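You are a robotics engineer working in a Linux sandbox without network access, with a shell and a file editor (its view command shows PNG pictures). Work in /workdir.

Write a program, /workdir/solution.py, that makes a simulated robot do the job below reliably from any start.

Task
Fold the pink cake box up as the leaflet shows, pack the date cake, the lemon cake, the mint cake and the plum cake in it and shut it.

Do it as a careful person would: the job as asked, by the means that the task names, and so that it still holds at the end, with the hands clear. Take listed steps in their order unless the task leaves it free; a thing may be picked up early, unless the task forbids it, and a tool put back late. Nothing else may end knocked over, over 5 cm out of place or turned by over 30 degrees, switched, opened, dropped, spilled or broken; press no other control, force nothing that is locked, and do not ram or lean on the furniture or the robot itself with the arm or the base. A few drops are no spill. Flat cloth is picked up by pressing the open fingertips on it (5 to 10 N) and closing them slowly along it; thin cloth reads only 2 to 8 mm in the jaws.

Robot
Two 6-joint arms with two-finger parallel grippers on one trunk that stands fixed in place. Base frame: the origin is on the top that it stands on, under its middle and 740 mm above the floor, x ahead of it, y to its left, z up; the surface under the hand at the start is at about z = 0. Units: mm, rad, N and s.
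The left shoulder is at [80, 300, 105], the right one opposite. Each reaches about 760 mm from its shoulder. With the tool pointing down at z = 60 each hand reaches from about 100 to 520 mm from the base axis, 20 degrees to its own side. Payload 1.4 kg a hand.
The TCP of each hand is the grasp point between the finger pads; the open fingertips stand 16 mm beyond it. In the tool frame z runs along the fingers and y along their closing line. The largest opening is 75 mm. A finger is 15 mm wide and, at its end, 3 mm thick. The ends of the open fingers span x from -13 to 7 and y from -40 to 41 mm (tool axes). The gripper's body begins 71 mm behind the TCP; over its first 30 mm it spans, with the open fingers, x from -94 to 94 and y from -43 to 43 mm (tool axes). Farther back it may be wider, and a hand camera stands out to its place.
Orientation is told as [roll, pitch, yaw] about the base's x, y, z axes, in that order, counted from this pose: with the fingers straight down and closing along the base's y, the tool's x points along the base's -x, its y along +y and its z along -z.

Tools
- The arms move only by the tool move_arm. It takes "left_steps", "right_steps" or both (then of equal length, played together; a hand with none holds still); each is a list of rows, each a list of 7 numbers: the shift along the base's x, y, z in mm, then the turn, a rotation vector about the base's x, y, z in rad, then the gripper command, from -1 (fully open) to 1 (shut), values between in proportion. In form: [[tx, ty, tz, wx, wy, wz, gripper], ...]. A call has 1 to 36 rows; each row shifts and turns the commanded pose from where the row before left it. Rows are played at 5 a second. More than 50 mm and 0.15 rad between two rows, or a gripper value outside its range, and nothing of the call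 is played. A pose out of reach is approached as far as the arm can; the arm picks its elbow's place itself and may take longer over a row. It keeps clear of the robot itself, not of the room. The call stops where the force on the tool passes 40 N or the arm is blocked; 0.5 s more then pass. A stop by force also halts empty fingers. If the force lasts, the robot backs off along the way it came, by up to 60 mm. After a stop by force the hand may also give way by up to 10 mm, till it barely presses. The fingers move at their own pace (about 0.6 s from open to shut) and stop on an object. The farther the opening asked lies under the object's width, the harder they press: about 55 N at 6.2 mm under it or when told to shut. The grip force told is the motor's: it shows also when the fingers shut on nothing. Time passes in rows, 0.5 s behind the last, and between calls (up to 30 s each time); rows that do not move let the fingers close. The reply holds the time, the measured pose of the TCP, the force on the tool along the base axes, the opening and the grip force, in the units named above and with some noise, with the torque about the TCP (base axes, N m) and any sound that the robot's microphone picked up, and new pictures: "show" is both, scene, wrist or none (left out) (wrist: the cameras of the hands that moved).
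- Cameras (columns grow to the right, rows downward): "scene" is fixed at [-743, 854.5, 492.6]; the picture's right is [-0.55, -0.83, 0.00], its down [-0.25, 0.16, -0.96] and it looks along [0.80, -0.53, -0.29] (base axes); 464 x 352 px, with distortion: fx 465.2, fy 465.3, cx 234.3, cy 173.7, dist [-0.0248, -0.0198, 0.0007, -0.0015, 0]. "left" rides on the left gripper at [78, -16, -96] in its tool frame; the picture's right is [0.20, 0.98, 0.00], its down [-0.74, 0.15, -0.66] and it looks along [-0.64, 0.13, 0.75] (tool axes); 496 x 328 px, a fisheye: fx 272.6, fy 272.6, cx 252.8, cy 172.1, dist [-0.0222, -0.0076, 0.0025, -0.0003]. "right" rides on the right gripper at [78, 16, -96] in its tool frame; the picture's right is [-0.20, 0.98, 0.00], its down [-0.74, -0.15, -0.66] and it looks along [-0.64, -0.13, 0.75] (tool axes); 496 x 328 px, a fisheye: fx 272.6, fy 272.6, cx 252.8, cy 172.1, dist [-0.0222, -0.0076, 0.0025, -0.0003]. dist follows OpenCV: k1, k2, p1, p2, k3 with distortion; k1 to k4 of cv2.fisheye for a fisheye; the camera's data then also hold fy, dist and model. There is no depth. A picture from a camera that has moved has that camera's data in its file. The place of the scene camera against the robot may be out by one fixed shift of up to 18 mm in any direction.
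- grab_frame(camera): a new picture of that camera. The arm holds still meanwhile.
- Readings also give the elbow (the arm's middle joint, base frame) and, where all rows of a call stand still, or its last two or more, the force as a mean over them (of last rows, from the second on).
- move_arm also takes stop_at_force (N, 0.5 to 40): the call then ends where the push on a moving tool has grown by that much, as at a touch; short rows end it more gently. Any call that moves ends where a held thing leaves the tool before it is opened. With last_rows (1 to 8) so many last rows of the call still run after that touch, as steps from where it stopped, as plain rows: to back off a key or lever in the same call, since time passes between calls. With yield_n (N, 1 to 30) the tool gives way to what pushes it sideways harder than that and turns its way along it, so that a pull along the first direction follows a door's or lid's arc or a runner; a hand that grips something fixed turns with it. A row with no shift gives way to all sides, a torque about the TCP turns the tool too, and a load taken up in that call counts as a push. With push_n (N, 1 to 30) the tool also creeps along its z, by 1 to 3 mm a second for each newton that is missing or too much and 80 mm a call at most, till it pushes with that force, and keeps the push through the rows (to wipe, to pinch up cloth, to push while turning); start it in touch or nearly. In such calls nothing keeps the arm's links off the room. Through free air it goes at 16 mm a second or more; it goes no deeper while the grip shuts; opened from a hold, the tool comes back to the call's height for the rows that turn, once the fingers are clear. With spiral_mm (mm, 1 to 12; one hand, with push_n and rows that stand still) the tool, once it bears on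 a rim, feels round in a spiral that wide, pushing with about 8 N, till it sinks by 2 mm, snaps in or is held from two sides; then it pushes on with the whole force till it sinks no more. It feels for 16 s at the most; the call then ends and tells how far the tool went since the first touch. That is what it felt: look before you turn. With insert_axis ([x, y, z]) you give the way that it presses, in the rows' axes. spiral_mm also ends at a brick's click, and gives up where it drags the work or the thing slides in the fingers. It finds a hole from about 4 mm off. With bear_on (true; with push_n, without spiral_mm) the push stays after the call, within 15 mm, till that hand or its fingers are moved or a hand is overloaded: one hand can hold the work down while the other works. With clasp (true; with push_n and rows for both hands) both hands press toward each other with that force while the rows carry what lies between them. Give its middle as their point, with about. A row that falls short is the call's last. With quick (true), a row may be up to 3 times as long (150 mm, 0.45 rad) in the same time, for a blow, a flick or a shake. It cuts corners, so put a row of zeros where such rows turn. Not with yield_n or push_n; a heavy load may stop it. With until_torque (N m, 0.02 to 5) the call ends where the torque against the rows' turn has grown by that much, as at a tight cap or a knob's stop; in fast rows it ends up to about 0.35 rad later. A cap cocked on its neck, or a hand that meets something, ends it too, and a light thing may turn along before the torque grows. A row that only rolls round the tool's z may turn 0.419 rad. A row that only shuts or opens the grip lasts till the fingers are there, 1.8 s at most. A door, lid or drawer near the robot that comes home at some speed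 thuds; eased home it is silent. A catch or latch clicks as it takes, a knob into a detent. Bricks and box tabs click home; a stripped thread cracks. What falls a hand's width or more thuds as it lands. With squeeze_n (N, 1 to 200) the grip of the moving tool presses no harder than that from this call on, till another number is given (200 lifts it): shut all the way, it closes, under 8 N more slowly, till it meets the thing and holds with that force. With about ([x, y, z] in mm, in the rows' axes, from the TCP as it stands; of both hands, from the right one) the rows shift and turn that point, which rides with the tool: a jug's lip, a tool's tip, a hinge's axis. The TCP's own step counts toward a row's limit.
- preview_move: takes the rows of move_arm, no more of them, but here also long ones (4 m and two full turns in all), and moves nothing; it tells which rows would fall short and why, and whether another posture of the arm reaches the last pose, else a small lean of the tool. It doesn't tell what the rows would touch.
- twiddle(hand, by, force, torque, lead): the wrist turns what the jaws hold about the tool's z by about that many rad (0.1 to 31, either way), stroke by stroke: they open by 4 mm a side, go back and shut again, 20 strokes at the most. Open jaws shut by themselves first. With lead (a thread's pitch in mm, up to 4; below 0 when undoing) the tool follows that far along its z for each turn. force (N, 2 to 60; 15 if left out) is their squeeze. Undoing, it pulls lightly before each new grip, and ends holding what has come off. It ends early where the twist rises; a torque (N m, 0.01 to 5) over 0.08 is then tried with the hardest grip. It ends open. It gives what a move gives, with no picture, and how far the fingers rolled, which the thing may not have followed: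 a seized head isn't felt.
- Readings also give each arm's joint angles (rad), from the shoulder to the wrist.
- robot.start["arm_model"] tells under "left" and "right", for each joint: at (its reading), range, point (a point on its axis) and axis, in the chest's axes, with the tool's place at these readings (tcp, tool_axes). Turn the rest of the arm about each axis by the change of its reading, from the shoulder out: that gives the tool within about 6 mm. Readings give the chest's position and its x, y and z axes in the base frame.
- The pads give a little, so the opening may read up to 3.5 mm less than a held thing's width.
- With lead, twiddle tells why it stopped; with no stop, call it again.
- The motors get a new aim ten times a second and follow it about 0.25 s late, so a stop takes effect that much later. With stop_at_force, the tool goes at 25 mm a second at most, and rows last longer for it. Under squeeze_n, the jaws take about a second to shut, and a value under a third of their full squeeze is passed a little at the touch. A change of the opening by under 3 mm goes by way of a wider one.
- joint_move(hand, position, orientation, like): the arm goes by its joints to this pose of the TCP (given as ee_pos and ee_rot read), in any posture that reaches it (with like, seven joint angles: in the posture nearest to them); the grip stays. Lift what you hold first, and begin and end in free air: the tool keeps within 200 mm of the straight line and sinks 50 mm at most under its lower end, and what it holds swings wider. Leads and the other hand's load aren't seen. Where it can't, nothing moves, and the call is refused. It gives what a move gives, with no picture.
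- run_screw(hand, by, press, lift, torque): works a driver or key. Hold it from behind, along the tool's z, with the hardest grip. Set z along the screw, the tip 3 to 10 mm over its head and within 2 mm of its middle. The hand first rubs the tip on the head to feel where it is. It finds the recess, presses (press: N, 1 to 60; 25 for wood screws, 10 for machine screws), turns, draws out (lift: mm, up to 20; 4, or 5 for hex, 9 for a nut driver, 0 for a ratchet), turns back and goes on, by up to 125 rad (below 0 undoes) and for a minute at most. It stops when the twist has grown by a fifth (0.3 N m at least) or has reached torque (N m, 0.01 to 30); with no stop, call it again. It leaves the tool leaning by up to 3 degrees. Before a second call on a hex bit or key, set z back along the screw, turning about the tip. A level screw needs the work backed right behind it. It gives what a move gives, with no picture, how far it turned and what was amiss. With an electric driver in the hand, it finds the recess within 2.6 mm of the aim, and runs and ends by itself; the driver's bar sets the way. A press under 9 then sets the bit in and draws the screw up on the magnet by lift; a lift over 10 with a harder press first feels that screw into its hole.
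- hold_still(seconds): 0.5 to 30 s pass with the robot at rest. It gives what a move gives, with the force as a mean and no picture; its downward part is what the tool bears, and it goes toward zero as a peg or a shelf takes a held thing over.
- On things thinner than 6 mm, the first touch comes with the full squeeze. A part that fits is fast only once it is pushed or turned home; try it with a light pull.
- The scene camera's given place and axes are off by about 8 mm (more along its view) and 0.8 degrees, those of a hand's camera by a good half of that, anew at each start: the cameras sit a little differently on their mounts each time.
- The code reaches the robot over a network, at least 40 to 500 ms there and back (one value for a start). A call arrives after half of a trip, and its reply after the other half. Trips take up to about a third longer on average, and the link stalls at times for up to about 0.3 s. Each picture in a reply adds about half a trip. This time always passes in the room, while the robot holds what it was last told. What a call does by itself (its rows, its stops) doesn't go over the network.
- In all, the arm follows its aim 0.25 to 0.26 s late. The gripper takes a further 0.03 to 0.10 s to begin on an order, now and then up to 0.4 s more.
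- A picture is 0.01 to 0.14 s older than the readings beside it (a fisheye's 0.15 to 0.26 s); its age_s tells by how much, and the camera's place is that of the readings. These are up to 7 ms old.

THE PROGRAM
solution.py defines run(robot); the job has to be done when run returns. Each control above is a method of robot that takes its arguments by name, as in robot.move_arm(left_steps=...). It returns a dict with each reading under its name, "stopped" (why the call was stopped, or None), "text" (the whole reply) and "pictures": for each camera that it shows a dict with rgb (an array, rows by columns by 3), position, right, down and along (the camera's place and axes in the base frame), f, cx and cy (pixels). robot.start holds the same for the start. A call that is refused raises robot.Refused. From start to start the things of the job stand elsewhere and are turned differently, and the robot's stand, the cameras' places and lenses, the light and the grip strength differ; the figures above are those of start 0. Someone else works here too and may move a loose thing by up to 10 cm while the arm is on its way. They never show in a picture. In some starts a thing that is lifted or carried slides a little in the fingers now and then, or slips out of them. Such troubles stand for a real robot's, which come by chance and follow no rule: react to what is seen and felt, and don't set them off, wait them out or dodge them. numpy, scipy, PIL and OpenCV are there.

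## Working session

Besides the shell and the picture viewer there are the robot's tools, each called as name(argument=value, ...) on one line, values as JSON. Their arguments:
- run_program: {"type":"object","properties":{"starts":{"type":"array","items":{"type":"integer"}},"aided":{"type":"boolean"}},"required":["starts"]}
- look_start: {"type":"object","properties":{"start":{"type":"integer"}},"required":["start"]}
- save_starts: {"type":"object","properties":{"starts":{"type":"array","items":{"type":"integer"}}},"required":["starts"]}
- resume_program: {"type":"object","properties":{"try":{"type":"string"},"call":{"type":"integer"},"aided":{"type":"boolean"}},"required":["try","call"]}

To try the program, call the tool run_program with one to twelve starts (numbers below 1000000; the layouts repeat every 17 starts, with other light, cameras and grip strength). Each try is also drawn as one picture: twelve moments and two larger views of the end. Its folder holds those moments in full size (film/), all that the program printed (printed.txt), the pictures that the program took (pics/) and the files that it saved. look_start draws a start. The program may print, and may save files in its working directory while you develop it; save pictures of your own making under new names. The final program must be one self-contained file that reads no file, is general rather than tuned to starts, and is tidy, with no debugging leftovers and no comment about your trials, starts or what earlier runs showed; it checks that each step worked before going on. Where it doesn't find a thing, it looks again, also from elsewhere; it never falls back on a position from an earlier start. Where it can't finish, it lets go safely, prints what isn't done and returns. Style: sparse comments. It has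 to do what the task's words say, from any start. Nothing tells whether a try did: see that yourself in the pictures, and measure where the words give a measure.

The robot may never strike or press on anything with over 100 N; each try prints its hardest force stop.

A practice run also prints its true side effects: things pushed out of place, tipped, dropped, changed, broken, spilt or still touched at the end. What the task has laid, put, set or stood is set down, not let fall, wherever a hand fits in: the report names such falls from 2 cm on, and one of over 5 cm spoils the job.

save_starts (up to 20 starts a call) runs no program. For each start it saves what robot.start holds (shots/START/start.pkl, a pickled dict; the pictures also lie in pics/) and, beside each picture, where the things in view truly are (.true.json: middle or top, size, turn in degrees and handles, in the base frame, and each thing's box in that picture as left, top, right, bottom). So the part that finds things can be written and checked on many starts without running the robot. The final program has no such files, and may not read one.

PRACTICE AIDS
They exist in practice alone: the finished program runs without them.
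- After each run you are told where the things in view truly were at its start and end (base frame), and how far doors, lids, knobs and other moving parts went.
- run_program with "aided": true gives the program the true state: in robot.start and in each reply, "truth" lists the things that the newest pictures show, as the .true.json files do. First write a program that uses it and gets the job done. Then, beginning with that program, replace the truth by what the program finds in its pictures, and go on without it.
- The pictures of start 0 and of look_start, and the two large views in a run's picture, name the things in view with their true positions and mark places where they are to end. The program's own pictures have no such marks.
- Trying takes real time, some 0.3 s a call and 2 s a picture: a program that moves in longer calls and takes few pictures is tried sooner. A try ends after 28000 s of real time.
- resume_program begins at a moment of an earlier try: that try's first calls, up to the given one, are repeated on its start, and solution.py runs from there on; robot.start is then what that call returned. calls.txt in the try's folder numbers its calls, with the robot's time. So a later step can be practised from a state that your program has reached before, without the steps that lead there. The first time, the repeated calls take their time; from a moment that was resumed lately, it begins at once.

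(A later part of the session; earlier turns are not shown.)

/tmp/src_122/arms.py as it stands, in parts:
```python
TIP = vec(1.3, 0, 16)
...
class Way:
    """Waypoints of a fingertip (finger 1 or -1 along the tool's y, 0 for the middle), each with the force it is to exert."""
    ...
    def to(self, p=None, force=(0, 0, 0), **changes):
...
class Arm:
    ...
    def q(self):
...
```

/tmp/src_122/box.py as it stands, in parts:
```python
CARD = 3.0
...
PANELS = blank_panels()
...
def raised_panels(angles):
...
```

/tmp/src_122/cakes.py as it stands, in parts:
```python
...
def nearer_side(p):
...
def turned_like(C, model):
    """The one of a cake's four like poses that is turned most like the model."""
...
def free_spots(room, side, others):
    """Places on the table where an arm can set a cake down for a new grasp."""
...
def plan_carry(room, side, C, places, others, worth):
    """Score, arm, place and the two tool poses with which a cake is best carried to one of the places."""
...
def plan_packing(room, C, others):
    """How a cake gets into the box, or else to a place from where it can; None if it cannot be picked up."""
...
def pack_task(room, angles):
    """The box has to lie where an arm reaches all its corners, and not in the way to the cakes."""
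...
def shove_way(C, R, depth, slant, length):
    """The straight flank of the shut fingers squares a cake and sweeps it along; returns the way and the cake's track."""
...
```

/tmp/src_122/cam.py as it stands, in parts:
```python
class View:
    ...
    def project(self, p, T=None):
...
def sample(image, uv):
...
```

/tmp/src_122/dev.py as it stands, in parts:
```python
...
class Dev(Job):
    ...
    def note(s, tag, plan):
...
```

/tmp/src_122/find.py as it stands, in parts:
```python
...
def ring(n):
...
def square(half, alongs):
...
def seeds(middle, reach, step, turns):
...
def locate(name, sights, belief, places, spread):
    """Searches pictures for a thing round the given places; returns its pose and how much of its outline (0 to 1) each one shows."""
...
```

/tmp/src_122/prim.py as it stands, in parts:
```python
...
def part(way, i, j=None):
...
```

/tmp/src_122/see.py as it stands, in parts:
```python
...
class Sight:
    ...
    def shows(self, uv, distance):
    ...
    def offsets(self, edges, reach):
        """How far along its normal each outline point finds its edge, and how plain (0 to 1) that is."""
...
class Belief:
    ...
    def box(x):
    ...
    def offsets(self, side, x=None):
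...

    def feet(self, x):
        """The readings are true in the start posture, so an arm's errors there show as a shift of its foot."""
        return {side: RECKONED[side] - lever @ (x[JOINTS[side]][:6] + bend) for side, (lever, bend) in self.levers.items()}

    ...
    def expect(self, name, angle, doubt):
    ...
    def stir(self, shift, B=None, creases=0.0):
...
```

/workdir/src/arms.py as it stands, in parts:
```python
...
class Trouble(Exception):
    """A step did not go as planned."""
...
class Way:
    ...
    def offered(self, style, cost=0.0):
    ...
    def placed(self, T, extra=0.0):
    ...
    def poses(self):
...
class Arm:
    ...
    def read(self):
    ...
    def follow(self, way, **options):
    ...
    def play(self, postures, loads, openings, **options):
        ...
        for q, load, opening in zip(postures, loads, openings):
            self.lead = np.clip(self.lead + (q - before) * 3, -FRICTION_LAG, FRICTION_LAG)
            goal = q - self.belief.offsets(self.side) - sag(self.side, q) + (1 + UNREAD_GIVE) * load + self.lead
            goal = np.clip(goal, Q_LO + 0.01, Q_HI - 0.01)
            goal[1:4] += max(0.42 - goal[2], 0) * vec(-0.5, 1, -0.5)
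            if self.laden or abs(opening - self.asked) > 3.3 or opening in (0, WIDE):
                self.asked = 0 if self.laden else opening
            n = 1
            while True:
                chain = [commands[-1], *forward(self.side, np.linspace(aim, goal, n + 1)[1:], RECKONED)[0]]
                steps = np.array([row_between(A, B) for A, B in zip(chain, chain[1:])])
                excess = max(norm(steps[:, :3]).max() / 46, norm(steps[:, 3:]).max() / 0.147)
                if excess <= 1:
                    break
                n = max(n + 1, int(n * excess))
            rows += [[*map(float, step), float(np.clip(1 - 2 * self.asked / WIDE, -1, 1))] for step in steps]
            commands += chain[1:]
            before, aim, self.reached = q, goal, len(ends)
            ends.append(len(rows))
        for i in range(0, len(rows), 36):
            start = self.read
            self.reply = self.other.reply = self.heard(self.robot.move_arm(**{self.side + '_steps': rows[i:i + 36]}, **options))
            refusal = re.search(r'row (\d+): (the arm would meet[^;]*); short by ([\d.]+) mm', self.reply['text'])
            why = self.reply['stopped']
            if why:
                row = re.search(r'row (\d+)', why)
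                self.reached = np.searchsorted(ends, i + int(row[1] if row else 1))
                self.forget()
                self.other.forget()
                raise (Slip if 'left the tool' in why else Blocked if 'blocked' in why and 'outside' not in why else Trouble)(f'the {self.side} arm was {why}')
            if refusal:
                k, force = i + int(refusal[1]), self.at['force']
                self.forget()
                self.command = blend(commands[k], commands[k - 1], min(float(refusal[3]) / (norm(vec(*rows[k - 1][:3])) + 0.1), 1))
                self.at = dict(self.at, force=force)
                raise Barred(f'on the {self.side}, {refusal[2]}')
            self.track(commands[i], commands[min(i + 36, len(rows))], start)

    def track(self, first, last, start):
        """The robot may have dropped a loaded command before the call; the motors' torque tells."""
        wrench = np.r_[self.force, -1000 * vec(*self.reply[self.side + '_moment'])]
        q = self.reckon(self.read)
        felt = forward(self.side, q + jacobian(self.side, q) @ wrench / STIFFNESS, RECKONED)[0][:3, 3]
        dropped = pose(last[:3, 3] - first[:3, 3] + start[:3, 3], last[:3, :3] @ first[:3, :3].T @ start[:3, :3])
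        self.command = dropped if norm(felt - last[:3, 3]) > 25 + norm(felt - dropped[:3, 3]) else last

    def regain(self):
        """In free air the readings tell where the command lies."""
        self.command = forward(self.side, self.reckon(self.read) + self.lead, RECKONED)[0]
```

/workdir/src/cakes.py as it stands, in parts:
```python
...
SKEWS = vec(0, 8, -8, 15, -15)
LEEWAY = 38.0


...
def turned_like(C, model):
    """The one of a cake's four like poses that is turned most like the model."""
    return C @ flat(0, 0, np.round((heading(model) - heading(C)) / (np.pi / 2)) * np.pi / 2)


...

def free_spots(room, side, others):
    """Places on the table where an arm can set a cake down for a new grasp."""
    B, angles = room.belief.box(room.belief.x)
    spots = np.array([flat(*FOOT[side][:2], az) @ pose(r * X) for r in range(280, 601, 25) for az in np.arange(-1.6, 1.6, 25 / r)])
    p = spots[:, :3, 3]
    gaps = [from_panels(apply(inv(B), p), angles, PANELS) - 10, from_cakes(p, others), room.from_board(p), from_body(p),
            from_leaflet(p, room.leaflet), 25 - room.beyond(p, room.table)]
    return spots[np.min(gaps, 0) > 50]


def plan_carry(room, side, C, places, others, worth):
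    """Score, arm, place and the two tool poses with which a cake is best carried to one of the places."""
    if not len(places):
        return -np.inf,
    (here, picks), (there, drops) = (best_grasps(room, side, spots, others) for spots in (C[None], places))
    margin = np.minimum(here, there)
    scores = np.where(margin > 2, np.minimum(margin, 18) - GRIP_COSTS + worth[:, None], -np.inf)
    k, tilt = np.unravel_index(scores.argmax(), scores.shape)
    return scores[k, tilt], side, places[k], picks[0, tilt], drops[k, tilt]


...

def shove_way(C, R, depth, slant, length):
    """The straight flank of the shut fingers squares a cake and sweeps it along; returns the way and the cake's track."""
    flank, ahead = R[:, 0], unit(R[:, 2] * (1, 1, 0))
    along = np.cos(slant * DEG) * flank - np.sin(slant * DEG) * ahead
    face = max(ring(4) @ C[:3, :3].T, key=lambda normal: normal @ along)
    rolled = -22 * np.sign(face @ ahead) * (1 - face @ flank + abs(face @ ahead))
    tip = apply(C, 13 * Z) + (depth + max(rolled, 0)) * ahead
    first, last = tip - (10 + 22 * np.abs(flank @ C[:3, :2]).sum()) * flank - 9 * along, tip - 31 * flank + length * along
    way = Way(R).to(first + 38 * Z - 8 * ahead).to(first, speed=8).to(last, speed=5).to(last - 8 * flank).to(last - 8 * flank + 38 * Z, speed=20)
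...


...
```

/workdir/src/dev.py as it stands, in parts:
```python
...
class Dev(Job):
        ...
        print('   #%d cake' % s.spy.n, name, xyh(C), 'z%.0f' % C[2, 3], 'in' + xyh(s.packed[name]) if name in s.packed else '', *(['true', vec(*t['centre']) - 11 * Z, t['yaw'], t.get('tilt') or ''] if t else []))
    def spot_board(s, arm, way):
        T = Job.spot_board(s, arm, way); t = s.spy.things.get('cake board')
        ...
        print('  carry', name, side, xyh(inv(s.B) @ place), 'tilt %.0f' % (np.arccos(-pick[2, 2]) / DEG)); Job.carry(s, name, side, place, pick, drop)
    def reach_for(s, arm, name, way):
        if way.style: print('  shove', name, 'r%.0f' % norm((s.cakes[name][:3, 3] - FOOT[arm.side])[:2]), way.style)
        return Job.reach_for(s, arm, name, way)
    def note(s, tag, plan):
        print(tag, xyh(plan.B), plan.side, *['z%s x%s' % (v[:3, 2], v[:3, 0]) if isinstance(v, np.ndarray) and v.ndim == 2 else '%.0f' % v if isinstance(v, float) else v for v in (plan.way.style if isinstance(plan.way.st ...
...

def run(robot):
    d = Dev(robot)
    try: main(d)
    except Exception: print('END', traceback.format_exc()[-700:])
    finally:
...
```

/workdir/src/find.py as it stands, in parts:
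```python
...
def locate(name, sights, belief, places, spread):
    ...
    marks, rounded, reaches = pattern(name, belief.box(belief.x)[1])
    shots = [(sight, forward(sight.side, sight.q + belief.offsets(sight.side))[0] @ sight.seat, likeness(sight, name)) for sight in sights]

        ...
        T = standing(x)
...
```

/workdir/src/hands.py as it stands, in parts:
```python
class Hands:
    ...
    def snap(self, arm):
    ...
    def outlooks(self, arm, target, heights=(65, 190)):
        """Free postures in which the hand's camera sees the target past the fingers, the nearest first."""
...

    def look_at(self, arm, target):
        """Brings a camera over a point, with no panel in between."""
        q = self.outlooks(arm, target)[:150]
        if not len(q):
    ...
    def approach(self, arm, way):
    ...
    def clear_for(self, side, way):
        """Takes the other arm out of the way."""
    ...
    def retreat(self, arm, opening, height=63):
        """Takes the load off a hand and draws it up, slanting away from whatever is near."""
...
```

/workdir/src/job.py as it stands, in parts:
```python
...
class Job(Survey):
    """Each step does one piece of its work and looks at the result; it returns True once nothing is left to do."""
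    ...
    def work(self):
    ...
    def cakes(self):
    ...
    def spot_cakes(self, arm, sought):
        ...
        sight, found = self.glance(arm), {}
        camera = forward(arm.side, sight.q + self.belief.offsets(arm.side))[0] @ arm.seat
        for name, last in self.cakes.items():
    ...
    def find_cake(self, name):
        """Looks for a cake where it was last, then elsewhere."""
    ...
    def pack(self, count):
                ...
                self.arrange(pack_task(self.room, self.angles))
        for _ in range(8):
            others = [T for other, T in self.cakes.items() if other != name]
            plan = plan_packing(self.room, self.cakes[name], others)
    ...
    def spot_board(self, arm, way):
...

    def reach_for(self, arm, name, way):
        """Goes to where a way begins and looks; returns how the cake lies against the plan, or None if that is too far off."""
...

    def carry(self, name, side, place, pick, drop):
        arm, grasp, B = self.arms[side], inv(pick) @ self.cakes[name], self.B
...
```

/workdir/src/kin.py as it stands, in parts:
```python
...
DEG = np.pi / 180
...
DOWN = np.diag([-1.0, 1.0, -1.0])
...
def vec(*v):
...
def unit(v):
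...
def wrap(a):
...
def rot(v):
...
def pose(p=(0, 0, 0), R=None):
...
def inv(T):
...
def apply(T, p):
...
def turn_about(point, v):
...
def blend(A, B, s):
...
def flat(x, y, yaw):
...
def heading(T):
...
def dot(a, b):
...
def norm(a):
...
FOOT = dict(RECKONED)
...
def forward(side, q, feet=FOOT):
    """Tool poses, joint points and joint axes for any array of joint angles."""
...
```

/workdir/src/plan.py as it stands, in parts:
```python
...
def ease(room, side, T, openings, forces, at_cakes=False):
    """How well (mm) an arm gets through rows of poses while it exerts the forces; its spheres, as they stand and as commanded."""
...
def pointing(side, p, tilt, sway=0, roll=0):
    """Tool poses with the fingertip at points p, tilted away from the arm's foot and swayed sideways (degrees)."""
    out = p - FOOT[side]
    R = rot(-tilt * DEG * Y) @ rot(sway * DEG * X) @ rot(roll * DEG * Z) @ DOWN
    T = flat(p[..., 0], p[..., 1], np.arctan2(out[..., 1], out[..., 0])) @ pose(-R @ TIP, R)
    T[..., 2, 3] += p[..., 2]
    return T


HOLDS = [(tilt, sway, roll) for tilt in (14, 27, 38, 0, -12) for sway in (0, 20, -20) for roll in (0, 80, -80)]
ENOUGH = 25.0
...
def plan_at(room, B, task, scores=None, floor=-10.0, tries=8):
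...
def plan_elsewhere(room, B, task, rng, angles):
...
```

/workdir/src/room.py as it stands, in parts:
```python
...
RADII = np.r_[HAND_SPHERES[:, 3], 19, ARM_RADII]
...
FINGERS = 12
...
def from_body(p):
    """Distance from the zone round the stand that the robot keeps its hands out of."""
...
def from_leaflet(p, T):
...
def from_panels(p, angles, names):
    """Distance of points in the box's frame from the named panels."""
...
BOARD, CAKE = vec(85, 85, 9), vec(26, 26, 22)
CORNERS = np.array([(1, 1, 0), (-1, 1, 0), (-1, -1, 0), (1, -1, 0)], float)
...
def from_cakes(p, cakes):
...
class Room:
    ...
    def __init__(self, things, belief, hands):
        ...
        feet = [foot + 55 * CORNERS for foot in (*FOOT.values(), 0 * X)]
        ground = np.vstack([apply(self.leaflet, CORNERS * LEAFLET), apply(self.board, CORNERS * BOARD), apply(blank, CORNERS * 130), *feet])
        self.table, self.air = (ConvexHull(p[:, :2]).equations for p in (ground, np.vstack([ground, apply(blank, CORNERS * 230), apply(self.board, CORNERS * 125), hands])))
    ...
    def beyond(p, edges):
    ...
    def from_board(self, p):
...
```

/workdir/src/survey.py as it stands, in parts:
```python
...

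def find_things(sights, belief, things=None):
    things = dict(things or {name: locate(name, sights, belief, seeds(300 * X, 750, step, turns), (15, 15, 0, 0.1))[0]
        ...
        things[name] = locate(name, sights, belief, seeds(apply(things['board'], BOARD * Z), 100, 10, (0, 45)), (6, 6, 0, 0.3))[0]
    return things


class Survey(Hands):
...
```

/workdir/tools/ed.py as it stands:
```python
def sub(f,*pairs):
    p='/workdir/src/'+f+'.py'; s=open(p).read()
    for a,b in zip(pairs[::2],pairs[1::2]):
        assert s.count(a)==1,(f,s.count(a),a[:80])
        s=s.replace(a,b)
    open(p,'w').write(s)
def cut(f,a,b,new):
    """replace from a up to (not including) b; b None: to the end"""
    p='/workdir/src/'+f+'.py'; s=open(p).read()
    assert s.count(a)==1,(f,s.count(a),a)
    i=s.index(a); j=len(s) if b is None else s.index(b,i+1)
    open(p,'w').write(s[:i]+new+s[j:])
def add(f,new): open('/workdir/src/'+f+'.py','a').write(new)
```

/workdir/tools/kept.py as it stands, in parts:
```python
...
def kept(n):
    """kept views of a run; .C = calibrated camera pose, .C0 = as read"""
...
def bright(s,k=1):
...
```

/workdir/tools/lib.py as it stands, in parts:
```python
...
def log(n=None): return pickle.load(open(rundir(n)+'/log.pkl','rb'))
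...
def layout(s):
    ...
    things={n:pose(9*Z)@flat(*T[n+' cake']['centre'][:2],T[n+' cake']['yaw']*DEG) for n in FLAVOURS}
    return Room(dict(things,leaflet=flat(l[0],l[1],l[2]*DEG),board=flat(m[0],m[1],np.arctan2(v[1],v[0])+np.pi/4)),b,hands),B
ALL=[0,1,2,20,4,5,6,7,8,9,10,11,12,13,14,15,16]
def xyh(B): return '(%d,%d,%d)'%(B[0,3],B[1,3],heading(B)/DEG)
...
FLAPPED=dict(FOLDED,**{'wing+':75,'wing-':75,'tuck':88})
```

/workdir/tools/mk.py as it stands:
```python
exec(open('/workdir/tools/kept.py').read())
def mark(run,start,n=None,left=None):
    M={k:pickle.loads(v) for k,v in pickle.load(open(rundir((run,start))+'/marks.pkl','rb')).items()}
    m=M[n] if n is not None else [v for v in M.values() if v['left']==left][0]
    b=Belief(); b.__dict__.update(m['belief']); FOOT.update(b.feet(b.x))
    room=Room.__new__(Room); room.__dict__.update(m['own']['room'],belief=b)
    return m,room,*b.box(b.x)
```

```bash
cd /workdir && cat > /tmp/e3.py <<'EOF'
exec(open('/workdir/tools/ed.py').read())
sub('cakes', "LEEWAY = 38.0\n", "")
cut('cakes', 'def free_spots(', 'def plan_carry(', '''def free_spots(room, side, others):
    """Places on the table or the board where an arm can set a cake down for a new grasp."""
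    B, angles = room.belief.box(room.belief.x)
    spots = np.array([flat(*FOOT[side][:2], az) @ pose(r * X) for r in range(280, 631, 25) for az in np.arange(-1.6, 1.6, 25 / r)])
    p = spots[:, :3, 3]
    inset = BOARD[0] - np.abs(apply(inv(room.board), p)).max(-1)
    p[inset > 0, 2] = BOARD[2]
    gaps = [from_panels(apply(inv(B), p), angles, PANELS) - 10, from_cakes(p, others), np.maximum(room.from_board(p), inset + 18), from_body(p),
            from_leaflet(p, room.leaflet), 25 - room.beyond(p, room.table)]
    return spots[np.min(gaps, 0) > 50]


''')
cut('cakes', 'def shove_way(', None, '''def board_pushes(gyration=110):
    """Pushes on the board's edges: the fingertips' place, the edge's normal, the push's direction, and the poses that the board runs through."""
    for (point, normal), slant in product(square(BOARD[0], (-62, -36, -12, 12, 36, 62)), (0, 12, -12, 24, -24)):
        push = -rot(slant * DEG * Z) @ normal
        lever = np.cross(point, push)[2]
        pivot = np.cross(Z, push) * gyration ** 2 / lever
        yield point + 5 * normal, normal, push, [turn_about(pivot, np.sign(lever) * length / norm(point - pivot) * Z) for length in range(0, 157, 12)]


CONTACTS, NORMALS, PUSHES, TRACKS = map(np.array, zip(*board_pushes()))


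def along_tracks(side, tracks):
    """At each pose of the tracks: the fingertips, where they would come down, the least tilt that reaches both, and how the edge lifts them."""
    tips, normals = (dot(tracks[..., :3, :3], v[:, None, None]) for v in (CONTACTS, NORMALS))
    tips += tracks[..., :3, 3] + 3 * Z
    far = norm((tips - FOOT[side])[..., :2])
    hook = dot(normals, tips - FOOT[side]) / far
    landings = tips + (16 + 14 * np.abs(hook[..., None])) * normals
    far[..., 0] = np.maximum(far, norm((landings - FOOT[side])[..., :2]))[..., 0]
    tilts = np.interp(far, (585, 632, 675, 712, 746, 747), (20, 30, 40, 50, 61, 89))
    return tips, landings, tilts, np.maximum(hook, 0.1) * np.tan(tilts * DEG)


def pushable(side, tracks):
    return np.cumprod(along_tracks(side, tracks)[3] < 1.1, -1).astype(bool)


def board_way(side, tracks, k, steps, more_tilt):
    """The shut fingers come down on the table beside the board and push it along, their straight flank ahead."""
    tips, landings, tilts, lifts = (part[k, :steps + 1] for part in along_tracks(side, tracks))
    pushes, out = tracks[k, :, :3, :3] @ PUSHES[k], unit((tips[0] - FOOT[side]) * (1, 1, 0))
    roll = max(90, -90, key=lambda roll: pointing(side, tips[0], 0, 0, roll)[:3, 0] @ pushes[steps // 2])
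    turns = [pointing(side, tip, tilt + more_tilt, 0, roll)[:3, :3] for tip, tilt in zip(tips, tilts)]
    way = Way(turns[0]).to(landings[0] + 45 * Z - 12 * out).to(landings[0] + 15 * Z - 3 * out).to(landings[0], -1.5 * Z, speed=4)
    for tip, push, lift, R in zip(tips, pushes, lifts, turns):
        way.to(tip, 3.5 * push - (1.5 + 1.5 * lift) * Z, R=R)
    return way.to(force=push - Z).to((tips[-1] + landings[-1]) / 2).to(way.last['p'] + 50 * Z - 12 * out, speed=15)


def remoteness(side, cakes):
    """How far cakes lie beyond an easy grasp; one that is turned against the arm counts as farther."""
    out = cakes[..., :3, 3] - FOOT[side]
    return np.maximum(norm(out[..., :2]) + 6 * wrap(4 * (heading(cakes) - np.arctan2(out[..., 1], out[..., 0]))) ** 2 - 668, 0)


def misplacement(boards, home):
    return np.hypot(norm(boards[..., :2, 3] - home[:2, 3]), 1.6 * wrap(heading(boards) - heading(home)) / DEG)


def plan_push(room, side, cost):
    """The first of the one or two pushes that bring the board to where it costs least: its way and the board's pose after it."""
    (B, angles), tracks = room.belief.box(room.belief.x), room.board @ TRACKS
    rim = apply(tracks, square(BOARD[0], (-85, -42, 0, 42))[:, 0] + 5 * Z)
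    riders, loose = ([C for C in room.cakes.values() if (C[2, 3] > 5) == rides] for rides in (True, False))
    gaps = np.min([from_panels(apply(inv(B), rim), angles, PANELS), from_leaflet(rim, room.leaflet) - 10, from_cakes(rim, loose)], (0, -1))
    gaps = np.minimum(gaps, -25 - room.beyond(tracks[..., :3, 3], room.table))
    choices = np.argwhere((pushable(side, tracks) * np.cumprod(gaps > min(gaps[0, 0] - 2, 12), -1))[:, 1:]) + (0, 1)
    ends = tracks[tuple(choices.T)]
    onward = [cost(next_tracks[pushable(side, next_tracks)]).min(initial=np.inf) for next_tracks in (end @ TRACKS for end in ends)]
    values = np.minimum(cost(ends), vec(*onward) + 10) + cost(ends) / 3 + choices[:, 1] / 2
    for (k, steps), more_tilt in product(choices[np.argsort(values)[:sum(values < cost(room.board) * 4 / 3)]], (0, 8)):
        way = board_way(side, tracks, k, steps, more_tilt)
        (margin,), (P,) = ease(room, side, way.poses()[None], 0, np.array([w['force'] for w in way.points]), True)
        P = P[:, 0]
        aboard = np.vstack([P[:4], apply(inv(tracks[k, steps] @ inv(room.board)), P[-4:])])
        gaps = np.vstack([from_panels(apply(inv(B), P), angles, raised_panels(angles)), from_cakes(P, loose), from_cakes(aboard, riders) + 5,
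                          room.from_board(aboard) + 5 + 50 * (np.arange(len(RADII)) < FINGERS)])
        if min(margin, (gaps - RADII).min()) > 2:
            return way.offered((k, steps)), tracks[k, steps]
    raise Trouble('the cake board cannot be pushed')
''')
cut('job', '        for _ in range(8):\n            others', '    def reach_for(', '''        while True:
            others = [T for other, T in self.cakes.items() if other != name]
            plan = plan_packing(self.room, self.cakes[name], others)
            if plan:
                return self.carry(name, *plan)
            self.bring_nearer(name)

    def bring_nearer(self, name):
        """Pushes the board until a cake that lies too far off can be grasped, and the others too if that is as easy."""
        def cost(boards):
            return sum(remoteness(side, boards @ C) * (1 + 2 * (other == name)) / 3 for other, C in aboard.items()) + misplacement(boards, room.home) / 20

        room, side = self.room, nearer_side(self.room.board[:3, 3])
        if name in self.packed or self.cakes[name][2, 3] < 5 or self.pushes > 8:
            raise Trouble(f'the {name} cake cannot be reached')
        if not self.pushes:
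            self.find_board(room.board)
            room.home = room.board
        aboard = {other: inv(room.board) @ C for other, C in room.cakes.items() if C[2, 3] > 5}
        self.push_board(cost)

    def restore(self, _):
        if misplacement(self.room.board, self.room.home) < 20 + 3 * self.setbacks:
            return True
        if not self.rounds:
            self.find_board(self.room.board)
        self.push_board(lambda boards: np.maximum(misplacement(boards, self.room.home) - 8, 0))

    def push_board(self, cost):
        arm, before = self.arms[nearer_side(self.room.board[:3, 3])], self.room.board
        way, goal = plan_push(self.room, arm.side, cost)
        self.pushes += 1
        self.clear_for(arm.side, way)
        self.approach(arm, way)
        lead, last = np.eye(4), len(way.points) - 4
        try:
            for stage in np.split(np.r_[:last + 1, last], [*range(6, last, 3), -1]):
                arm.follow(way[stage[0]:stage[-1] + 1].placed(lead))
                lead = pose(-np.clip(arm.miss, -30, 30) * (1, 1, 0))
            arm.follow(way[-3:])
        except Trouble:
            self.retreat(arm, 0)
        self.find_board(blend(before, goal, 0.7))
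        for name, C in list(self.room.cakes.items()):
            if C[2, 3] > 5:
                self.room.cakes[name] = self.room.board @ inv(before) @ C
        for name in list(self.room.cakes):
            self.find_cake(name)

    def find_board(self, guess):
        arm, sights = self.arms[nearer_side(guess[:3, 3])], []
        for aside in 0 * X, *(40 * ring(3)):
            self.look_at(arm, guess[:3, 3] + aside, (130, 190))
            sights.append(self.snap(arm))
            board, shares = locate('board', sights, self.belief, seeds(guess[:3, 3], 120, 10, range(0, 90, 10)), (6, 6, 0, 0.05))
            if shares.sum() > 0.2 + 0.12 * len(sights):
                self.room.board = turned_like(board, guess)
                return
        raise Trouble('the cake board is not to be seen')

''')
sub('hands', "    def look_at(self, arm, target):", "    def look_at(self, arm, target, heights=(65, 190)):", "q = self.outlooks(arm, target)[:150]", "q = self.outlooks(arm, target, heights)[:150]")
sub('cakes', '''"""The one of a cake's four like poses that''', '''"""The one of a square thing's four like poses that''')
cut('dev', "    def spot_board(s, arm, way):", "    def carry(s", '''    def find_board(s, guess):
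        Job.find_board(s, guess); t = s.spy.things.get('cake board')
        print('  board #%d' % s.spy.n, 'guess', xyh(guess), 'seen', xyh(s.room.board), 'home', xyh(s.room.home), *(['true', t['centre'][:2], t['yaw']] if t else []))
''')
cut('dev', "    def reach_for(s, arm, name, way):", "    def note(s", '')
sub('dev', "def run(robot):", '''_plan_push = plan_push
def plan_push(room, side, cost):
    t = time.process_time(); way, goal = _plan_push(room, side, cost); k, n = way.style; R = room.board[:3, :3]
    print('  push', xyh(room.board), '->', xyh(goal), 'at', (R @ CONTACTS[k])[:2].round(), 'n', (R @ NORMALS[k])[:2], 'f', (R @ PUSHES[k])[:2], n, 'tilt %.0f' % (np.arccos(-way.points[0]['R'][2, 2]) / DEG), 'cost %.0f>%.0f' % (cost(room.board), cost(goal)), '%.0fs' % (time.process_time() - t))
    return way, goal

def run(robot):''')
EOF
python3 /tmp/e3.py; cat > /tmp/b4.py <<'EOF'
exec(open('/workdir/tools/lib.py').read()); exec(open('/workdir/tools/mk.py').read())
import sys
rng=np.random.default_rng(1)
def sim(room,k,n,gy,slip):
    point=CONTACTS[k]-5*NORMALS[k]+np.cross(Z,NORMALS[k])*rng.normal()*7
    push=unit(PUSHES[k]*(1-slip)-slip*NORMALS[k]); lever=np.cross(point,push)[2]; pivot=np.cross(Z,push)*gy**2/lever
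    return room.board@turn_about(pivot,np.sign(lever)*max(12*n+rng.normal()*8,0)/norm(point-pivot)*Z)
def play(room,gy,slip):
    side='left'; total=0
    def push(cost):
        t=time.process_time(); way,goal=plan_push(room,side,cost); k,n=way.style; new=sim(room,k,n,gy,slip); R=room.board[:3,:3]
        print('   push',xyh(room.board),xyh(goal),xyh(new),'at',(R@CONTACTS[k])[:2].round(),'n',(R@NORMALS[k])[:2],n,'tilt %.0f'%(np.arccos(-way.points[0]['R'][2,2])/DEG),'cost %.0f>%.0f'%(cost(room.board),cost(goal)),'%.1fs'%(time.process_time()-t))
        for name in room.cakes: room.cakes[name]=new@inv(room.board)@room.cakes[name]
        room.board=new
    packed=[]
    while room.cakes:
        name=min(room.cakes,key=lambda n:norm(room.cakes[n][:3,3]-FOOT[side]))
        plan=plan_packing(room,room.cakes[name],[C for n,C in room.cakes.items() if n!=name]+packed)
        if plan:
            print('  carry',name,'r%.0f'%norm((room.cakes[name][:3,3]-FOOT[side])[:2]),'tilt %.0f'%(np.arccos(-plan[2][2,2])/DEG),xyh(plan[1]),plan[1][2,3])
            if abs(plan[1][2,3]-CARD)<.1: packed.append(plan[1]); del room.cakes[name]
            else: room.cakes[name]=plan[1]
            continue
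        aboard={o:inv(room.board)@C for o,C in room.cakes.items() if C[2,3]>5}
        push(lambda boards: sum(remoteness(side, boards @ C) * (1 + 2 * (other == name)) / 3 for other, C in aboard.items()) + misplacement(boards, room.home) / 20); total+=1
        if total>8: return print('FAIL')
    for i in range(8):
        if misplacement(room.board,room.home)<20+3*i: return print('  ok')
        push(lambda boards: np.maximum(misplacement(boards, room.home) - 8, 0))
    print('FAIL')
for rs in [(120,15),(122,33)]:
  for gy,slip in (110,0),(75,.4):
    try: m,room,B,angles=mark(*rs,left=5)
    except Exception as e:
        m,room,B,angles=mark(122,32 if rs[1]==15 else 33,left=4)
        b=room.belief
        for n,a in dict(FLAPPED,back=45,lid=10,**{'wing+':90,'wing-':90,'tuck':70}).items():
            if n!='base': b.expect(n,a,1)
        B,angles=b.box(b.x); t=pack_task(room,angles); p=plan_at(room,B,t)
        if p.score<9: p=plan_elsewhere(room,B,t,rng,angles)
        b.stir(0,p.B); B=p.B
    print(rs,gy,xyh(B),FOOT['left'])
    try: play(room,gy,slip)
    except Trouble as e: print('FAIL',e)
EOF
python3 /tmp/b4.py
```

```text
(120, 15) 110 (309,168,11) [ 61.1  297.09 102.68]
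  carry lemon r626 tilt 41 (331,205,11) 3.0
  carry mint r642 tilt 52 (344,142,11) 3.0
   push (727,226,3) (701,288,-4) (702,285,-4) at [ 17. -89.] n [ 0.05 -1.  ] 6 tilt 49 cost 80>20 0.6s
  carry date r660 tilt 52 (267,198,11) 3.0
  carry plum r691 tilt 52 (490,309,1) 0.0
  carry plum r430 tilt 0 (282,129,11) 3.0
   push (702,285,-4) (744,262,-4) (739,265,-2) at [-87.  43.] n [-1.    0.08] 4 tilt 20 cost 57>33 0.7s
   push (739,265,-2) (745,262,0) (749,261,1) at [-93. -57.] n [-1.    0.05] 1 tilt 22 cost 34>33 1.0s
   push (749,261,1) (747,267,-1) (747,266,-1) at [-60. -91.] n [ 0.02 -1.  ] 1 tilt 33 cost 33>38 0.7s
   push (747,266,-1) (745,272,-4) (747,266,-1) at [-64. -89.] n [-0.02 -1.  ] 1 tilt 31 cost 37>42 1.0s
   push (747,266,-1) (745,272,-4) (746,268,-2) at [-64. -89.] n [-0.02 -1.  ] 1 tilt 31 cost 37>42 1.0s
   push (746,268,-2) (753,265,0) (751,265,0) at [-92. -58.] n [-1.    0.04] 1 tilt 23 cost 38>38 1.0s
   push (751,265,0) (748,272,-3) (747,276,-5) at [-62. -90.] n [-0. -1.] 1 tilt 33 cost 38>43 0.8s
   push (747,276,-5) (753,273,-2) (750,275,-4) at [-95. -53.] n [-1.    0.09] 1 tilt 22 cost 47>46 1.1s
FAIL
(120, 15) 75 (289,163,9) [ 61.1  297.09 102.68]
  carry lemon r626 tilt 41 (313,200,9) 3.0
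  carry mint r642 tilt 52 (323,136,9) 3.0
   push (727,226,3) (701,288,-4) (710,301,-5) at [ 17. -89.] n [ 0.05 -1.  ] 6 tilt 49 cost 80>20 0.6s
  carry date r668 tilt 50 (490,309,1) 0.0
  carry date r430 tilt 0 (250,189,9) 3.0
  carry plum r697 tilt 52 (565,264,-3) 0.0
  carry plum r505 tilt 22 (260,126,9) 3.0
   push (710,301,-5) (752,278,-4) (759,281,-10) at [-86.  44.] n [-1.    0.09] 4 tilt 20 cost 70>50 1.3s
   push (759,281,-10) (768,281,-12) (762,281,-12) at [-82.  52.] n [-0.98  0.18] 1 tilt 27 cost 59>65 1.1s
   push (762,281,-12) (772,280,-14) (772,279,-18) at [-80.  54.] n [-0.98  0.21] 1 tilt 28 cost 61>67 1.2s
   push (772,279,-18) (777,275,-15) (772,279,-18) at [-105.  -31.] n [-0.95  0.31] 1 tilt 25 cost 69>67 1.0s
   push (772,279,-18) (777,275,-15) (774,278,-16) at [-105.  -31.] n [-0.95  0.31] 1 tilt 25 cost 69>67 1.0s
   push (774,278,-16) (779,274,-13) (779,275,-11) at [-104.  -34.] n [-0.96  0.28] 1 tilt 26 cost 68>67 1.0s
   push (779,275,-11) (778,282,-14) (779,280,-14) at [-78. -76.] n [-0.19 -0.98] 1 tilt 34 cost 67>72 0.6s
FAIL the cake board cannot be pushed
(122, 33) 110 (318,138,12) [ 39.69 305.27 108.13]
  carry lemon r647 tilt 46 (339,176,12) 3.0
   push (724,118,38) (726,111,41) (725,114,39) at [-104.   33.] n [-0.62  0.79] 1 tilt 23 cost 141>137 0.3s
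   push (725,114,39) (727,108,42) (728,105,43) at [-105.   29.] n [-0.64  0.77] 1 tilt 24 cost 139>134 0.3s
  carry date r696 tilt 52 (517,262,-5) 0.0
  carry date r480 tilt 22 (353,113,12) 3.0
   push (728,105,43) (663,56,79) (664,57,79) at [ 23. 107.] n [0.73 0.69] 12 tilt 57 cost 143>84 0.3s
   push (664,57,79) (651,37,79) (649,34,79) at [52. 82.] n [0.18 0.98] 2 tilt 46 cost 71>64 1.2s
   push (649,34,79) (645,28,82) (643,25,84) at [-45. 100.] n [0.18 0.98] 1 tilt 21 cost 63>60 1.3s
  carry plum r696 tilt 52 (277,162,12) 3.0
  carry mint r721 tilt 52 (595,30,31) 9.0
  carry mint r620 tilt 41 (290,100,12) 3.0
   push (643,25,84) (711,38,69) (712,36,66) at [-88.  21.] n [-0.99  0.1 ] 7 tilt 20 cost 136>87 0.4s
   push (712,36,66) (717,31,69) (718,30,70) at [-107.  -22.] n [-0.92  0.39] 1 tilt 31 cost 87>93 1.2s
   push (718,30,70) (714,25,73) (712,23,74) at [-28. 106.] n [0.34 0.94] 1 tilt 40 cost 94>101 0.8s
   push (712,23,74) (719,24,71) (730,25,66) at [-70.  84.] n [-0.96  0.27] 1 tilt 31 cost 104>100 1.1s
   push (730,25,66) (725,20,69) (729,24,66) at [-21. 107.] n [0.4  0.92] 1 tilt 45 cost 96>102 0.6s
   push (729,24,66) (725,20,69) (722,17,71) at [-22. 107.] n [0.39 0.92] 1 tilt 45 cost 96>103 0.6s
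   push (722,17,71) (717,12,74) (720,15,72) at [-31. 105.] n [0.31 0.95] 1 tilt 41 cost 107>114 0.7s
   push (720,15,72) (716,10,75) (716,9,75) at [-33. 104.] n [0.29 0.96] 1 tilt 40 cost 109>116 0.5s
FAIL
(122, 33) 75 (318,138,10) [ 39.69 305.27 108.13]
  carry lemon r647 tilt 46 (341,174,10) 3.0
   push (724,118,38) (726,111,41) (729,109,47) at [-104.   33.] n [-0.62  0.79] 1 tilt 23 cost 141>137 0.3s
  carry date r692 tilt 52 (517,262,-5) 0.0
  carry date r480 tilt 22 (352,111,10) 3.0
   push (729,109,47) (656,53,76) (684,39,96) at [35. 90.] n [0.68 0.73] 11 tilt 62 cost 140>76 0.3s
   push (684,39,96) (694,40,98) (684,39,96) at [-85. -46.] n [-0.99 -0.11] 1 tilt 32 cost 101>113 1.2s
   push (684,39,96) (694,40,98) (702,42,103) at [-85. -46.] n [-0.99 -0.11] 1 tilt 32 cost 101>113 1.3s
   push (702,42,103) (708,46,100) (712,47,94) at [-102.   39.] n [-0.97 -0.23] 1 tilt 24 cost 125>128 0.2s
   push (712,47,94) (718,50,91) (720,49,87) at [-95.  55.] n [-1.   -0.08] 1 tilt 26 cost 131>137 0.6s
   push (720,49,87) (717,43,90) (720,48,88) at [-58.  92.] n [0.04 1.  ] 1 tilt 33 cost 140>139 0.8s
   push (720,48,88) (717,42,91) (718,42,93) at [-59.  92.] n [0.03 1.  ] 1 tilt 33 cost 140>139 0.8s
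   push (718,42,93) (726,40,95) (734,40,100) at [-88. -41.] n [-1.   -0.06] 1 tilt 38 cost 141>152 0.6s
FAIL
```

```bash
cd /workdir && cat > /tmp/b5.py <<'EOF'
exec(open('/workdir/tools/lib.py').read()); exec(open('/workdir/tools/mk.py').read())
out=[]
for rs in (122,32),(122,33):
    m,room,B,angles=mark(*rs,left=4)
    S=[s for s in kept(rs) if s.n<50 and s.side=='left']
    xs,ys=np.meshgrid(np.arange(0,1000,2.),np.arange(500,-300,-2.)); p=np.stack([xs,ys,0*xs],-1)
    im=np.zeros(xs.shape+(3,),np.uint8); best=np.full(xs.shape,1e9)
    for s in S:
        uv=s.view.project(p,s.C); d=norm(p-s.C[:3,3]); ok=s.shows(uv,d); q=d*d/s.C[2,3]
        v=cv2.remap(bright(s),uv[...,0].astype(np.float32),uv[...,1].astype(np.float32),1)
        ok&=q<best; im[ok]=v[ok]; best[ok]=q[ok]
    im[np.abs(room.beyond(p,room.table))<1.5]=(0,255,0); im[np.abs(room.beyond(p,room.air))<1.5]=(255,0,0); im[np.abs(from_leaflet(p,room.leaflet))<1.5]=(0,0,255)
    im[::50,::4]=255; im[::4,::50]=255
    out.append(im)
cv2.imwrite('view/a.png',np.hstack(out))
EOF
python3 /tmp/b5.py
```

```text
(no output)
```

View /workdir/view/a.png

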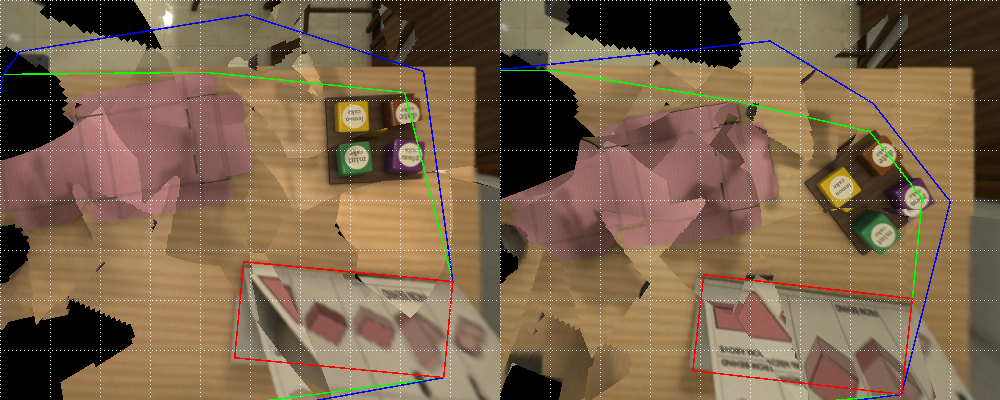

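```bash
cd /workdir && sed -e 's/(122,32),(122,33)/(122,13),(122,20)/; s/left=4/left=10/; s/s.n<50 and s.side==.left./s.n<50/; s/np.arange(0,1000,2.),np.arange(500,-300,-2.)/np.arange(-200,1100,2.),np.arange(600,-1000,-2.)/' /tmp/b5.py > /tmp/b6.py; python3 /tmp/b6.py
```

```text
(no output)
```

View /workdir/view/a.png

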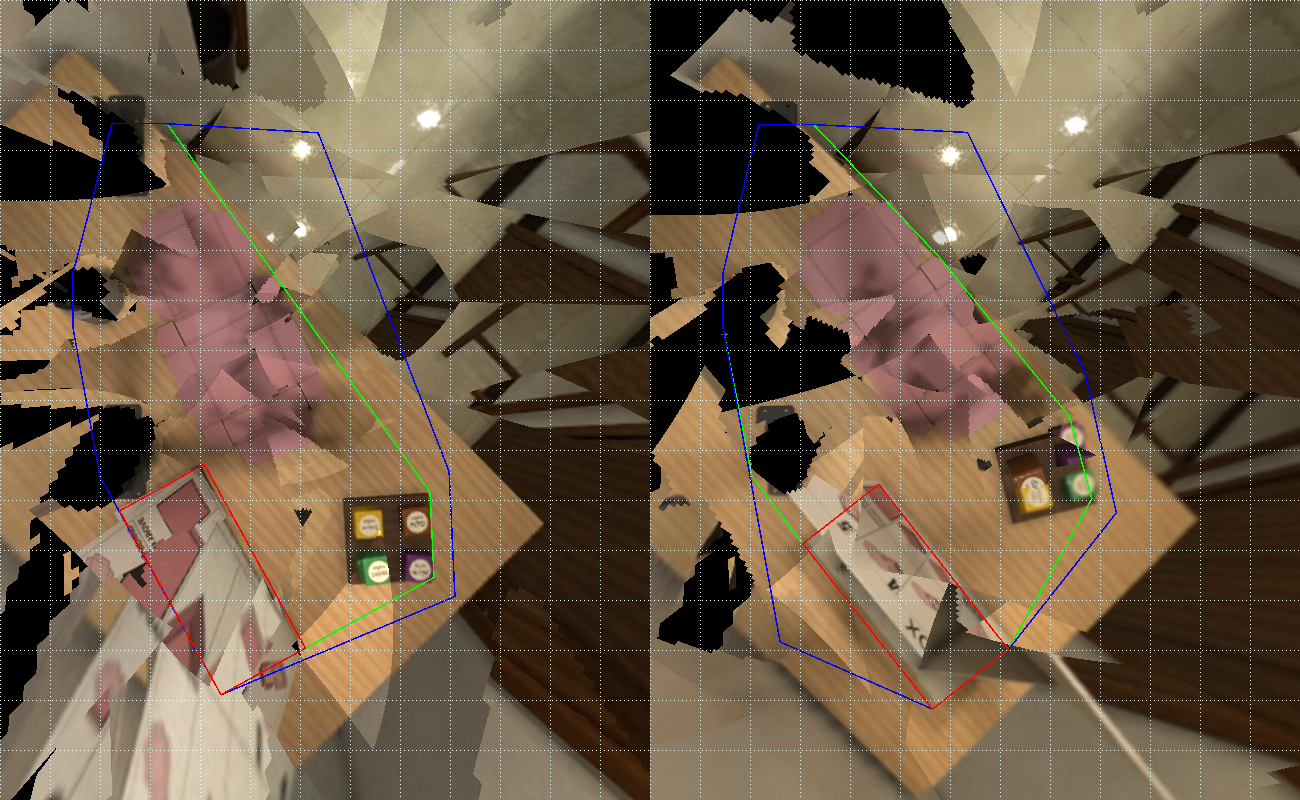

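```bash
cd /workdir && grep -n "def sample" -A6 src/*.py | head -12; sed -n '/^class Sight/,/def offsets/p' src/see.py; cat > /tmp/e4.py <<'EOF'
exec(open('/workdir/tools/ed.py').read())
cut('plan', '    out = p - FOOT[side]\n    R = rot(-tilt', 'HOLDS = ', '''    out = p - FOOT[side]
    T = flat(0, 0, np.arctan2(out[..., 1], out[..., 0]))
    turns = Rotation.from_euler('YXZ', np.stack(np.broadcast_arrays(-tilt, sway, roll), -1), degrees=True)
    T[..., :3, :3], T[..., :3, 3] = T[..., :3, :3] @ turns.as_matrix() @ DOWN, p
    return T @ pose(-TIP)


''')
cut('cakes', 'def board_pushes(', 'def remoteness(', '''def board_pushes(gyration=100):
    """Pushes on the board's edges: the hand's roll, the fingertips' place, the edge's normal, the force's direction and the board's poses."""
    for roll, (point, normal), slant in product((90, -90), square(BOARD[0], (-62, -36, -12, 12, 36, 62)), (0, 12, -12, 24, -24)):
        push = -rot(slant * DEG * Z) @ normal
        lever = np.cross(point, push)[2]
        pivot = np.cross(Z, push) * gyration ** 2 / lever
        yield roll, point + 5 * normal + 3 * Z, normal, push, [turn_about(pivot, np.sign(lever) * length / norm(point - pivot) * Z) for length in range(0, 151, 15)]


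ROLLS, CONTACTS, NORMALS, PUSHES, TRACKS = map(np.array, zip(*board_pushes()))


class Pushes:
    """All pushes with which the shut fingers can move the board from one pose, step by step; ok marks those that may work."""

    def __init__(self, side, board):
        self.side, self.boards = side, board @ TRACKS
        tips, normals, self.forces = (dot(self.boards[..., :3, :3], v[:, None, None]) for v in (CONTACTS, NORMALS, PUSHES))
        self.tips = tips + self.boards[..., :3, 3]
        out = (self.tips - FOOT[side]) * (1, 1, 0)
        self.out = out / norm(out)[..., None]
        hook = dot(normals, self.out)
        self.landings = self.tips + (16 + 14 * np.abs(hook[..., None])) * normals
        self.tips[:, 0] = self.landings[:, 0]
        self.tilts = np.interp(norm((self.tips - FOOT[side])[..., :2]), (625, 670, 708, 746, 747), (30, 40, 50, 61, 89))
        # An edge that faces away, or meets the fingers' slanted flank, lifts them
        slanted = dot(normals, np.cross(Z, self.out)) * -np.sign(ROLLS)[:, None]
        self.lifts = np.maximum(hook, 0.1) * np.tan(self.tilts * DEG) + 2 * np.maximum(slanted, 0)
        self.ok = np.logical_and.accumulate(self.lifts < 1.1, -1)

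    def check(self, room):
        (B, angles), boards = room.belief.box(room.belief.x), self.boards[self.ok]
        riders, loose = ([C for C in room.cakes.values() if (C[2, 3] > 5) == rides] for rides in (True, False))
        T = pointing(self.side, self.tips[self.ok], self.tilts[self.ok], 0, ROLLS[np.nonzero(self.ok)[0]])
        margin, P = ease(room, self.side, T[:, None], 0, 4 * self.forces[self.ok, None] - 2 * Z, True)
        P, rim = P[:, 0, 0], apply(boards, square(BOARD[0], (-85, -42, 0, 42))[:, 0] + 5 * Z)
        aboard = apply(room.board @ np.linalg.inv(boards), P)
        hand = np.min([from_panels(apply(inv(B), P), angles, PANELS), from_cakes(P, loose), from_cakes(aboard, riders) + 5,
                       room.from_board(aboard) + 5 + 50 * (np.arange(len(RADII)) < FINGERS)], 0) - RADII
        around = np.array([from_panels(apply(inv(B), rim), angles, PANELS).min(-1) - 15, from_cakes(rim, loose).min(-1) - 15,
                           from_leaflet(boards[:, :3, 3], room.leaflet) - 185, -70 - room.beyond(boards[:, :3, 3], room.table)]).T
        self.ok[self.ok] = (np.minimum(margin, hand.min(-1)) > 1) & (around > np.minimum(around[:1] - 8, 0)).all(-1)
        self.ok = np.logical_and.accumulate(self.ok, -1)
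        return self

    def least(self, cost):
        return cost(self.boards[self.ok]).min(initial=np.inf)

    def way(self, k, last):
        turns = pointing(self.side, self.tips[k], self.tilts[k], 0, ROLLS[k])[:, :3, :3]
        landing, up = self.tips[k, 0], 45 * Z - 12 * self.out[k, 0]
        way = Way(turns[0]).to(landing + up).to(landing + up / 3).to(landing, -1.5 * Z, speed=4)
        for n in range(1, last + 1):
            way.to(self.tips[k, n], 3.5 * self.forces[k, n] - 1.5 * (1 + self.lifts[k, n]) * Z, R=turns[n])
        return way.to(force=self.forces[k, last] - Z).to((self.tips + self.landings)[k, last] / 2).to(way.last['p'] + up, speed=15).offered((k, last))


''')
cut('cakes', 'def plan_push(', None, '''def plan_push(room, side, cost):
    """The first of the one or two pushes that bring the board to where it costs least: its way and the board's pose after it."""
    def value(choice, onward):
        now = cost(first.boards[choice])
        return min(now, onward.least(cost) + 10) + now / 4 + choice[1] / 2

    first, best, least = Pushes(side, room.board).check(room), None, 1.25 * cost(room.board)
    hopes = sorted((value((k, n), Pushes(side, first.boards[k, n])), (k, n)) for k, n in np.argwhere(first.ok) if n > 1)
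    for hope, choice in hopes[:150]:
        if hope < least:
            worth = value(choice, Pushes(side, first.boards[choice]).check(room))
            if worth < least:
                best, least = choice, worth
    if not best:
        raise Trouble('no push brings the cake board to a better place')
    return first.way(*best), first.boards[best]
''')
sub('survey', '''    return things

''', '''    return dict(things, table=table_round(things['board'], sights, belief))

''', 'def find_things(', '''def table_round(board, sights, belief):
    """Points round the board that lie well within the bare table seen there."""
    p = apply(board, ring(24) * np.arange(125, 291, 15)[:, None, None])
    bare = np.zeros(p.shape[:2], bool)
    for sight in sights:
        C = belief.camera(sight)
        uv = sight.view.project(p, C)
        shown = sight.shows(uv, norm(p - C[:3, 3])) & (norm(p - C[:3, 3]) < 1.7 * C[2, 3])
        if shown[0].sum() > 12:
            light = np.stack([sample(np.log(sight.rgb[..., i] + 6), uv) for i in range(3)], -1)
            light -= np.median(light[0, shown[0]], 0)
            bare |= shown & (np.ptp(light, axis=-1) < 0.15) & (np.abs(light.mean(-1)) < 0.4)
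    return p[:-3][np.logical_and.accumulate(bare)[3:]]


def find_things(''')
sub('room', "apply(blank, CORNERS * 130), *feet])", "apply(blank, CORNERS * 130), things['table'], *feet])")
sub('see', "    def feet(self, x):", '''    def camera(self, sight):
        return forward(sight.side, sight.q + self.offsets(sight.side))[0] @ sight.seat

    def feet(self, x):''')
sub('find', "forward(sight.side, sight.q + belief.offsets(sight.side))[0] @ sight.seat", "belief.camera(sight)")
sub('job', "forward(arm.side, sight.q + self.belief.offsets(arm.side))[0] @ arm.seat", "self.belief.camera(sight)")
EOF
python3 /tmp/e4.py; sed -i 's/Room(dict(things,leaflet/Room(dict(things,table=np.zeros((0,3)),leaflet/' tools/lib.py
cat >> tools/mk.py <<'EOF'
def widened(rs,room):
    S=[s for s in kept(rs) if s.n<33]
    pts=table_round(room.home,S,room.belief)
    from scipy.spatial import HalfspaceIntersection as HI
    room.table,room.air=(ConvexHull(np.vstack([HI(e,vec(200,-50)).intersections,pts[:,:2]])).equations for e in (room.table,room.air))
    return pts
EOF
cat > /tmp/b7.py <<'EOF'
exec(open('/workdir/tools/lib.py').read()); exec(open('/workdir/tools/mk.py').read())
print(pointing('left',vec(500,300,0),0,0,90)[:3,0])
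out=[]
for rs in [(122,k) for k in (32,33,16,13,20,0,12,14)]:
    m,room,B,angles=mark(*rs,left=4 if rs[1] in (32,33,16) else 12)
    pts=widened(rs,room)
    S=[s for s in kept(rs) if s.n<33]
    y0=500 if rs[1] not in (13,20) else 100
    xs,ys=np.meshgrid(np.arange(0,1000,3.),np.arange(y0,y0-900,-3.)); p=np.stack([xs,ys,0*xs],-1)
    im=np.zeros(xs.shape+(3,),np.uint8); best=np.full(xs.shape,1e9)
    for s in S:
        uv=s.view.project(p,s.C); d=norm(p-s.C[:3,3]); ok=s.shows(uv,d); q=d*d/s.C[2,3]
        v=cv2.remap(bright(s),uv[...,0].astype(np.float32),uv[...,1].astype(np.float32),1)
        ok&=q<best; im[ok]=v[ok]; best[ok]=q[ok]
    im[np.abs(room.beyond(p,room.table))<2]=(0,255,0)
    out.append(im)
cv2.imwrite('view/a.png',np.vstack([np.hstack(out[:4]),np.hstack(out[4:])]))
EOF
python3 /tmp/b7.py
```

```text
src/cam.py:65:def sample(image, uv):
src/cam.py-66-    grid = np.asarray(uv, np.float32)
src/cam.py-67-    out = cv2.remap(image, grid.reshape(len(grid), -1, 2), None, cv2.INTER_LINEAR)
src/cam.py-68-    return out.reshape(grid.shape[:-1] + image.shape[2:])
class Sight:
    """A hand camera's picture made ready for finding things: its pinkness, and how far it sees past the robot."""

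    def __init__(self, view, side, q, seat, opening, balls):
        self.view, self.side, self.q, self.seat = view, side, q, seat
        self.rgb = cv2.GaussianBlur(view.rgb.astype(np.float32), (0, 0), 1.0)
        self.pink = np.log(self.rgb + 6) @ np.float32([1, -1.6, 0.6])
        rays = view.rays(np.stack(np.meshgrid(np.arange(2, view.w + 2, 4), np.arange(2, view.h + 2, 4)), -1))
        ahead = rays @ balls[:, :3].T
        hit = (ahead > 0) & (dot(balls[:, :3], balls[:, :3]) - ahead ** 2 < (balls[:, 3] + 3) ** 2)
        self.range = np.where(hit, ahead - balls[:, 3], 1e4).min(-1).astype(np.float32)
        for points in *finger_outlines(opening), RAIL:
            hull = cv2.convexHull(np.round(view.project(points, seat) / 4 - 0.5).astype(np.int32))
            cv2.polylines(cv2.fillConvexPoly(self.range, hull, 0), [hull], True, 0, 2)

    def shows(self, uv, distance):
        u, v = np.moveaxis(np.clip(uv, 0, (self.view.w - 1, self.view.h - 1)).astype(int) // 4, -1, 0)
        return self.view.inside(uv, 4) & (self.range[v, u] > distance)

    def offsets(self, edges, reach):
[-0. -1.  0.]
```

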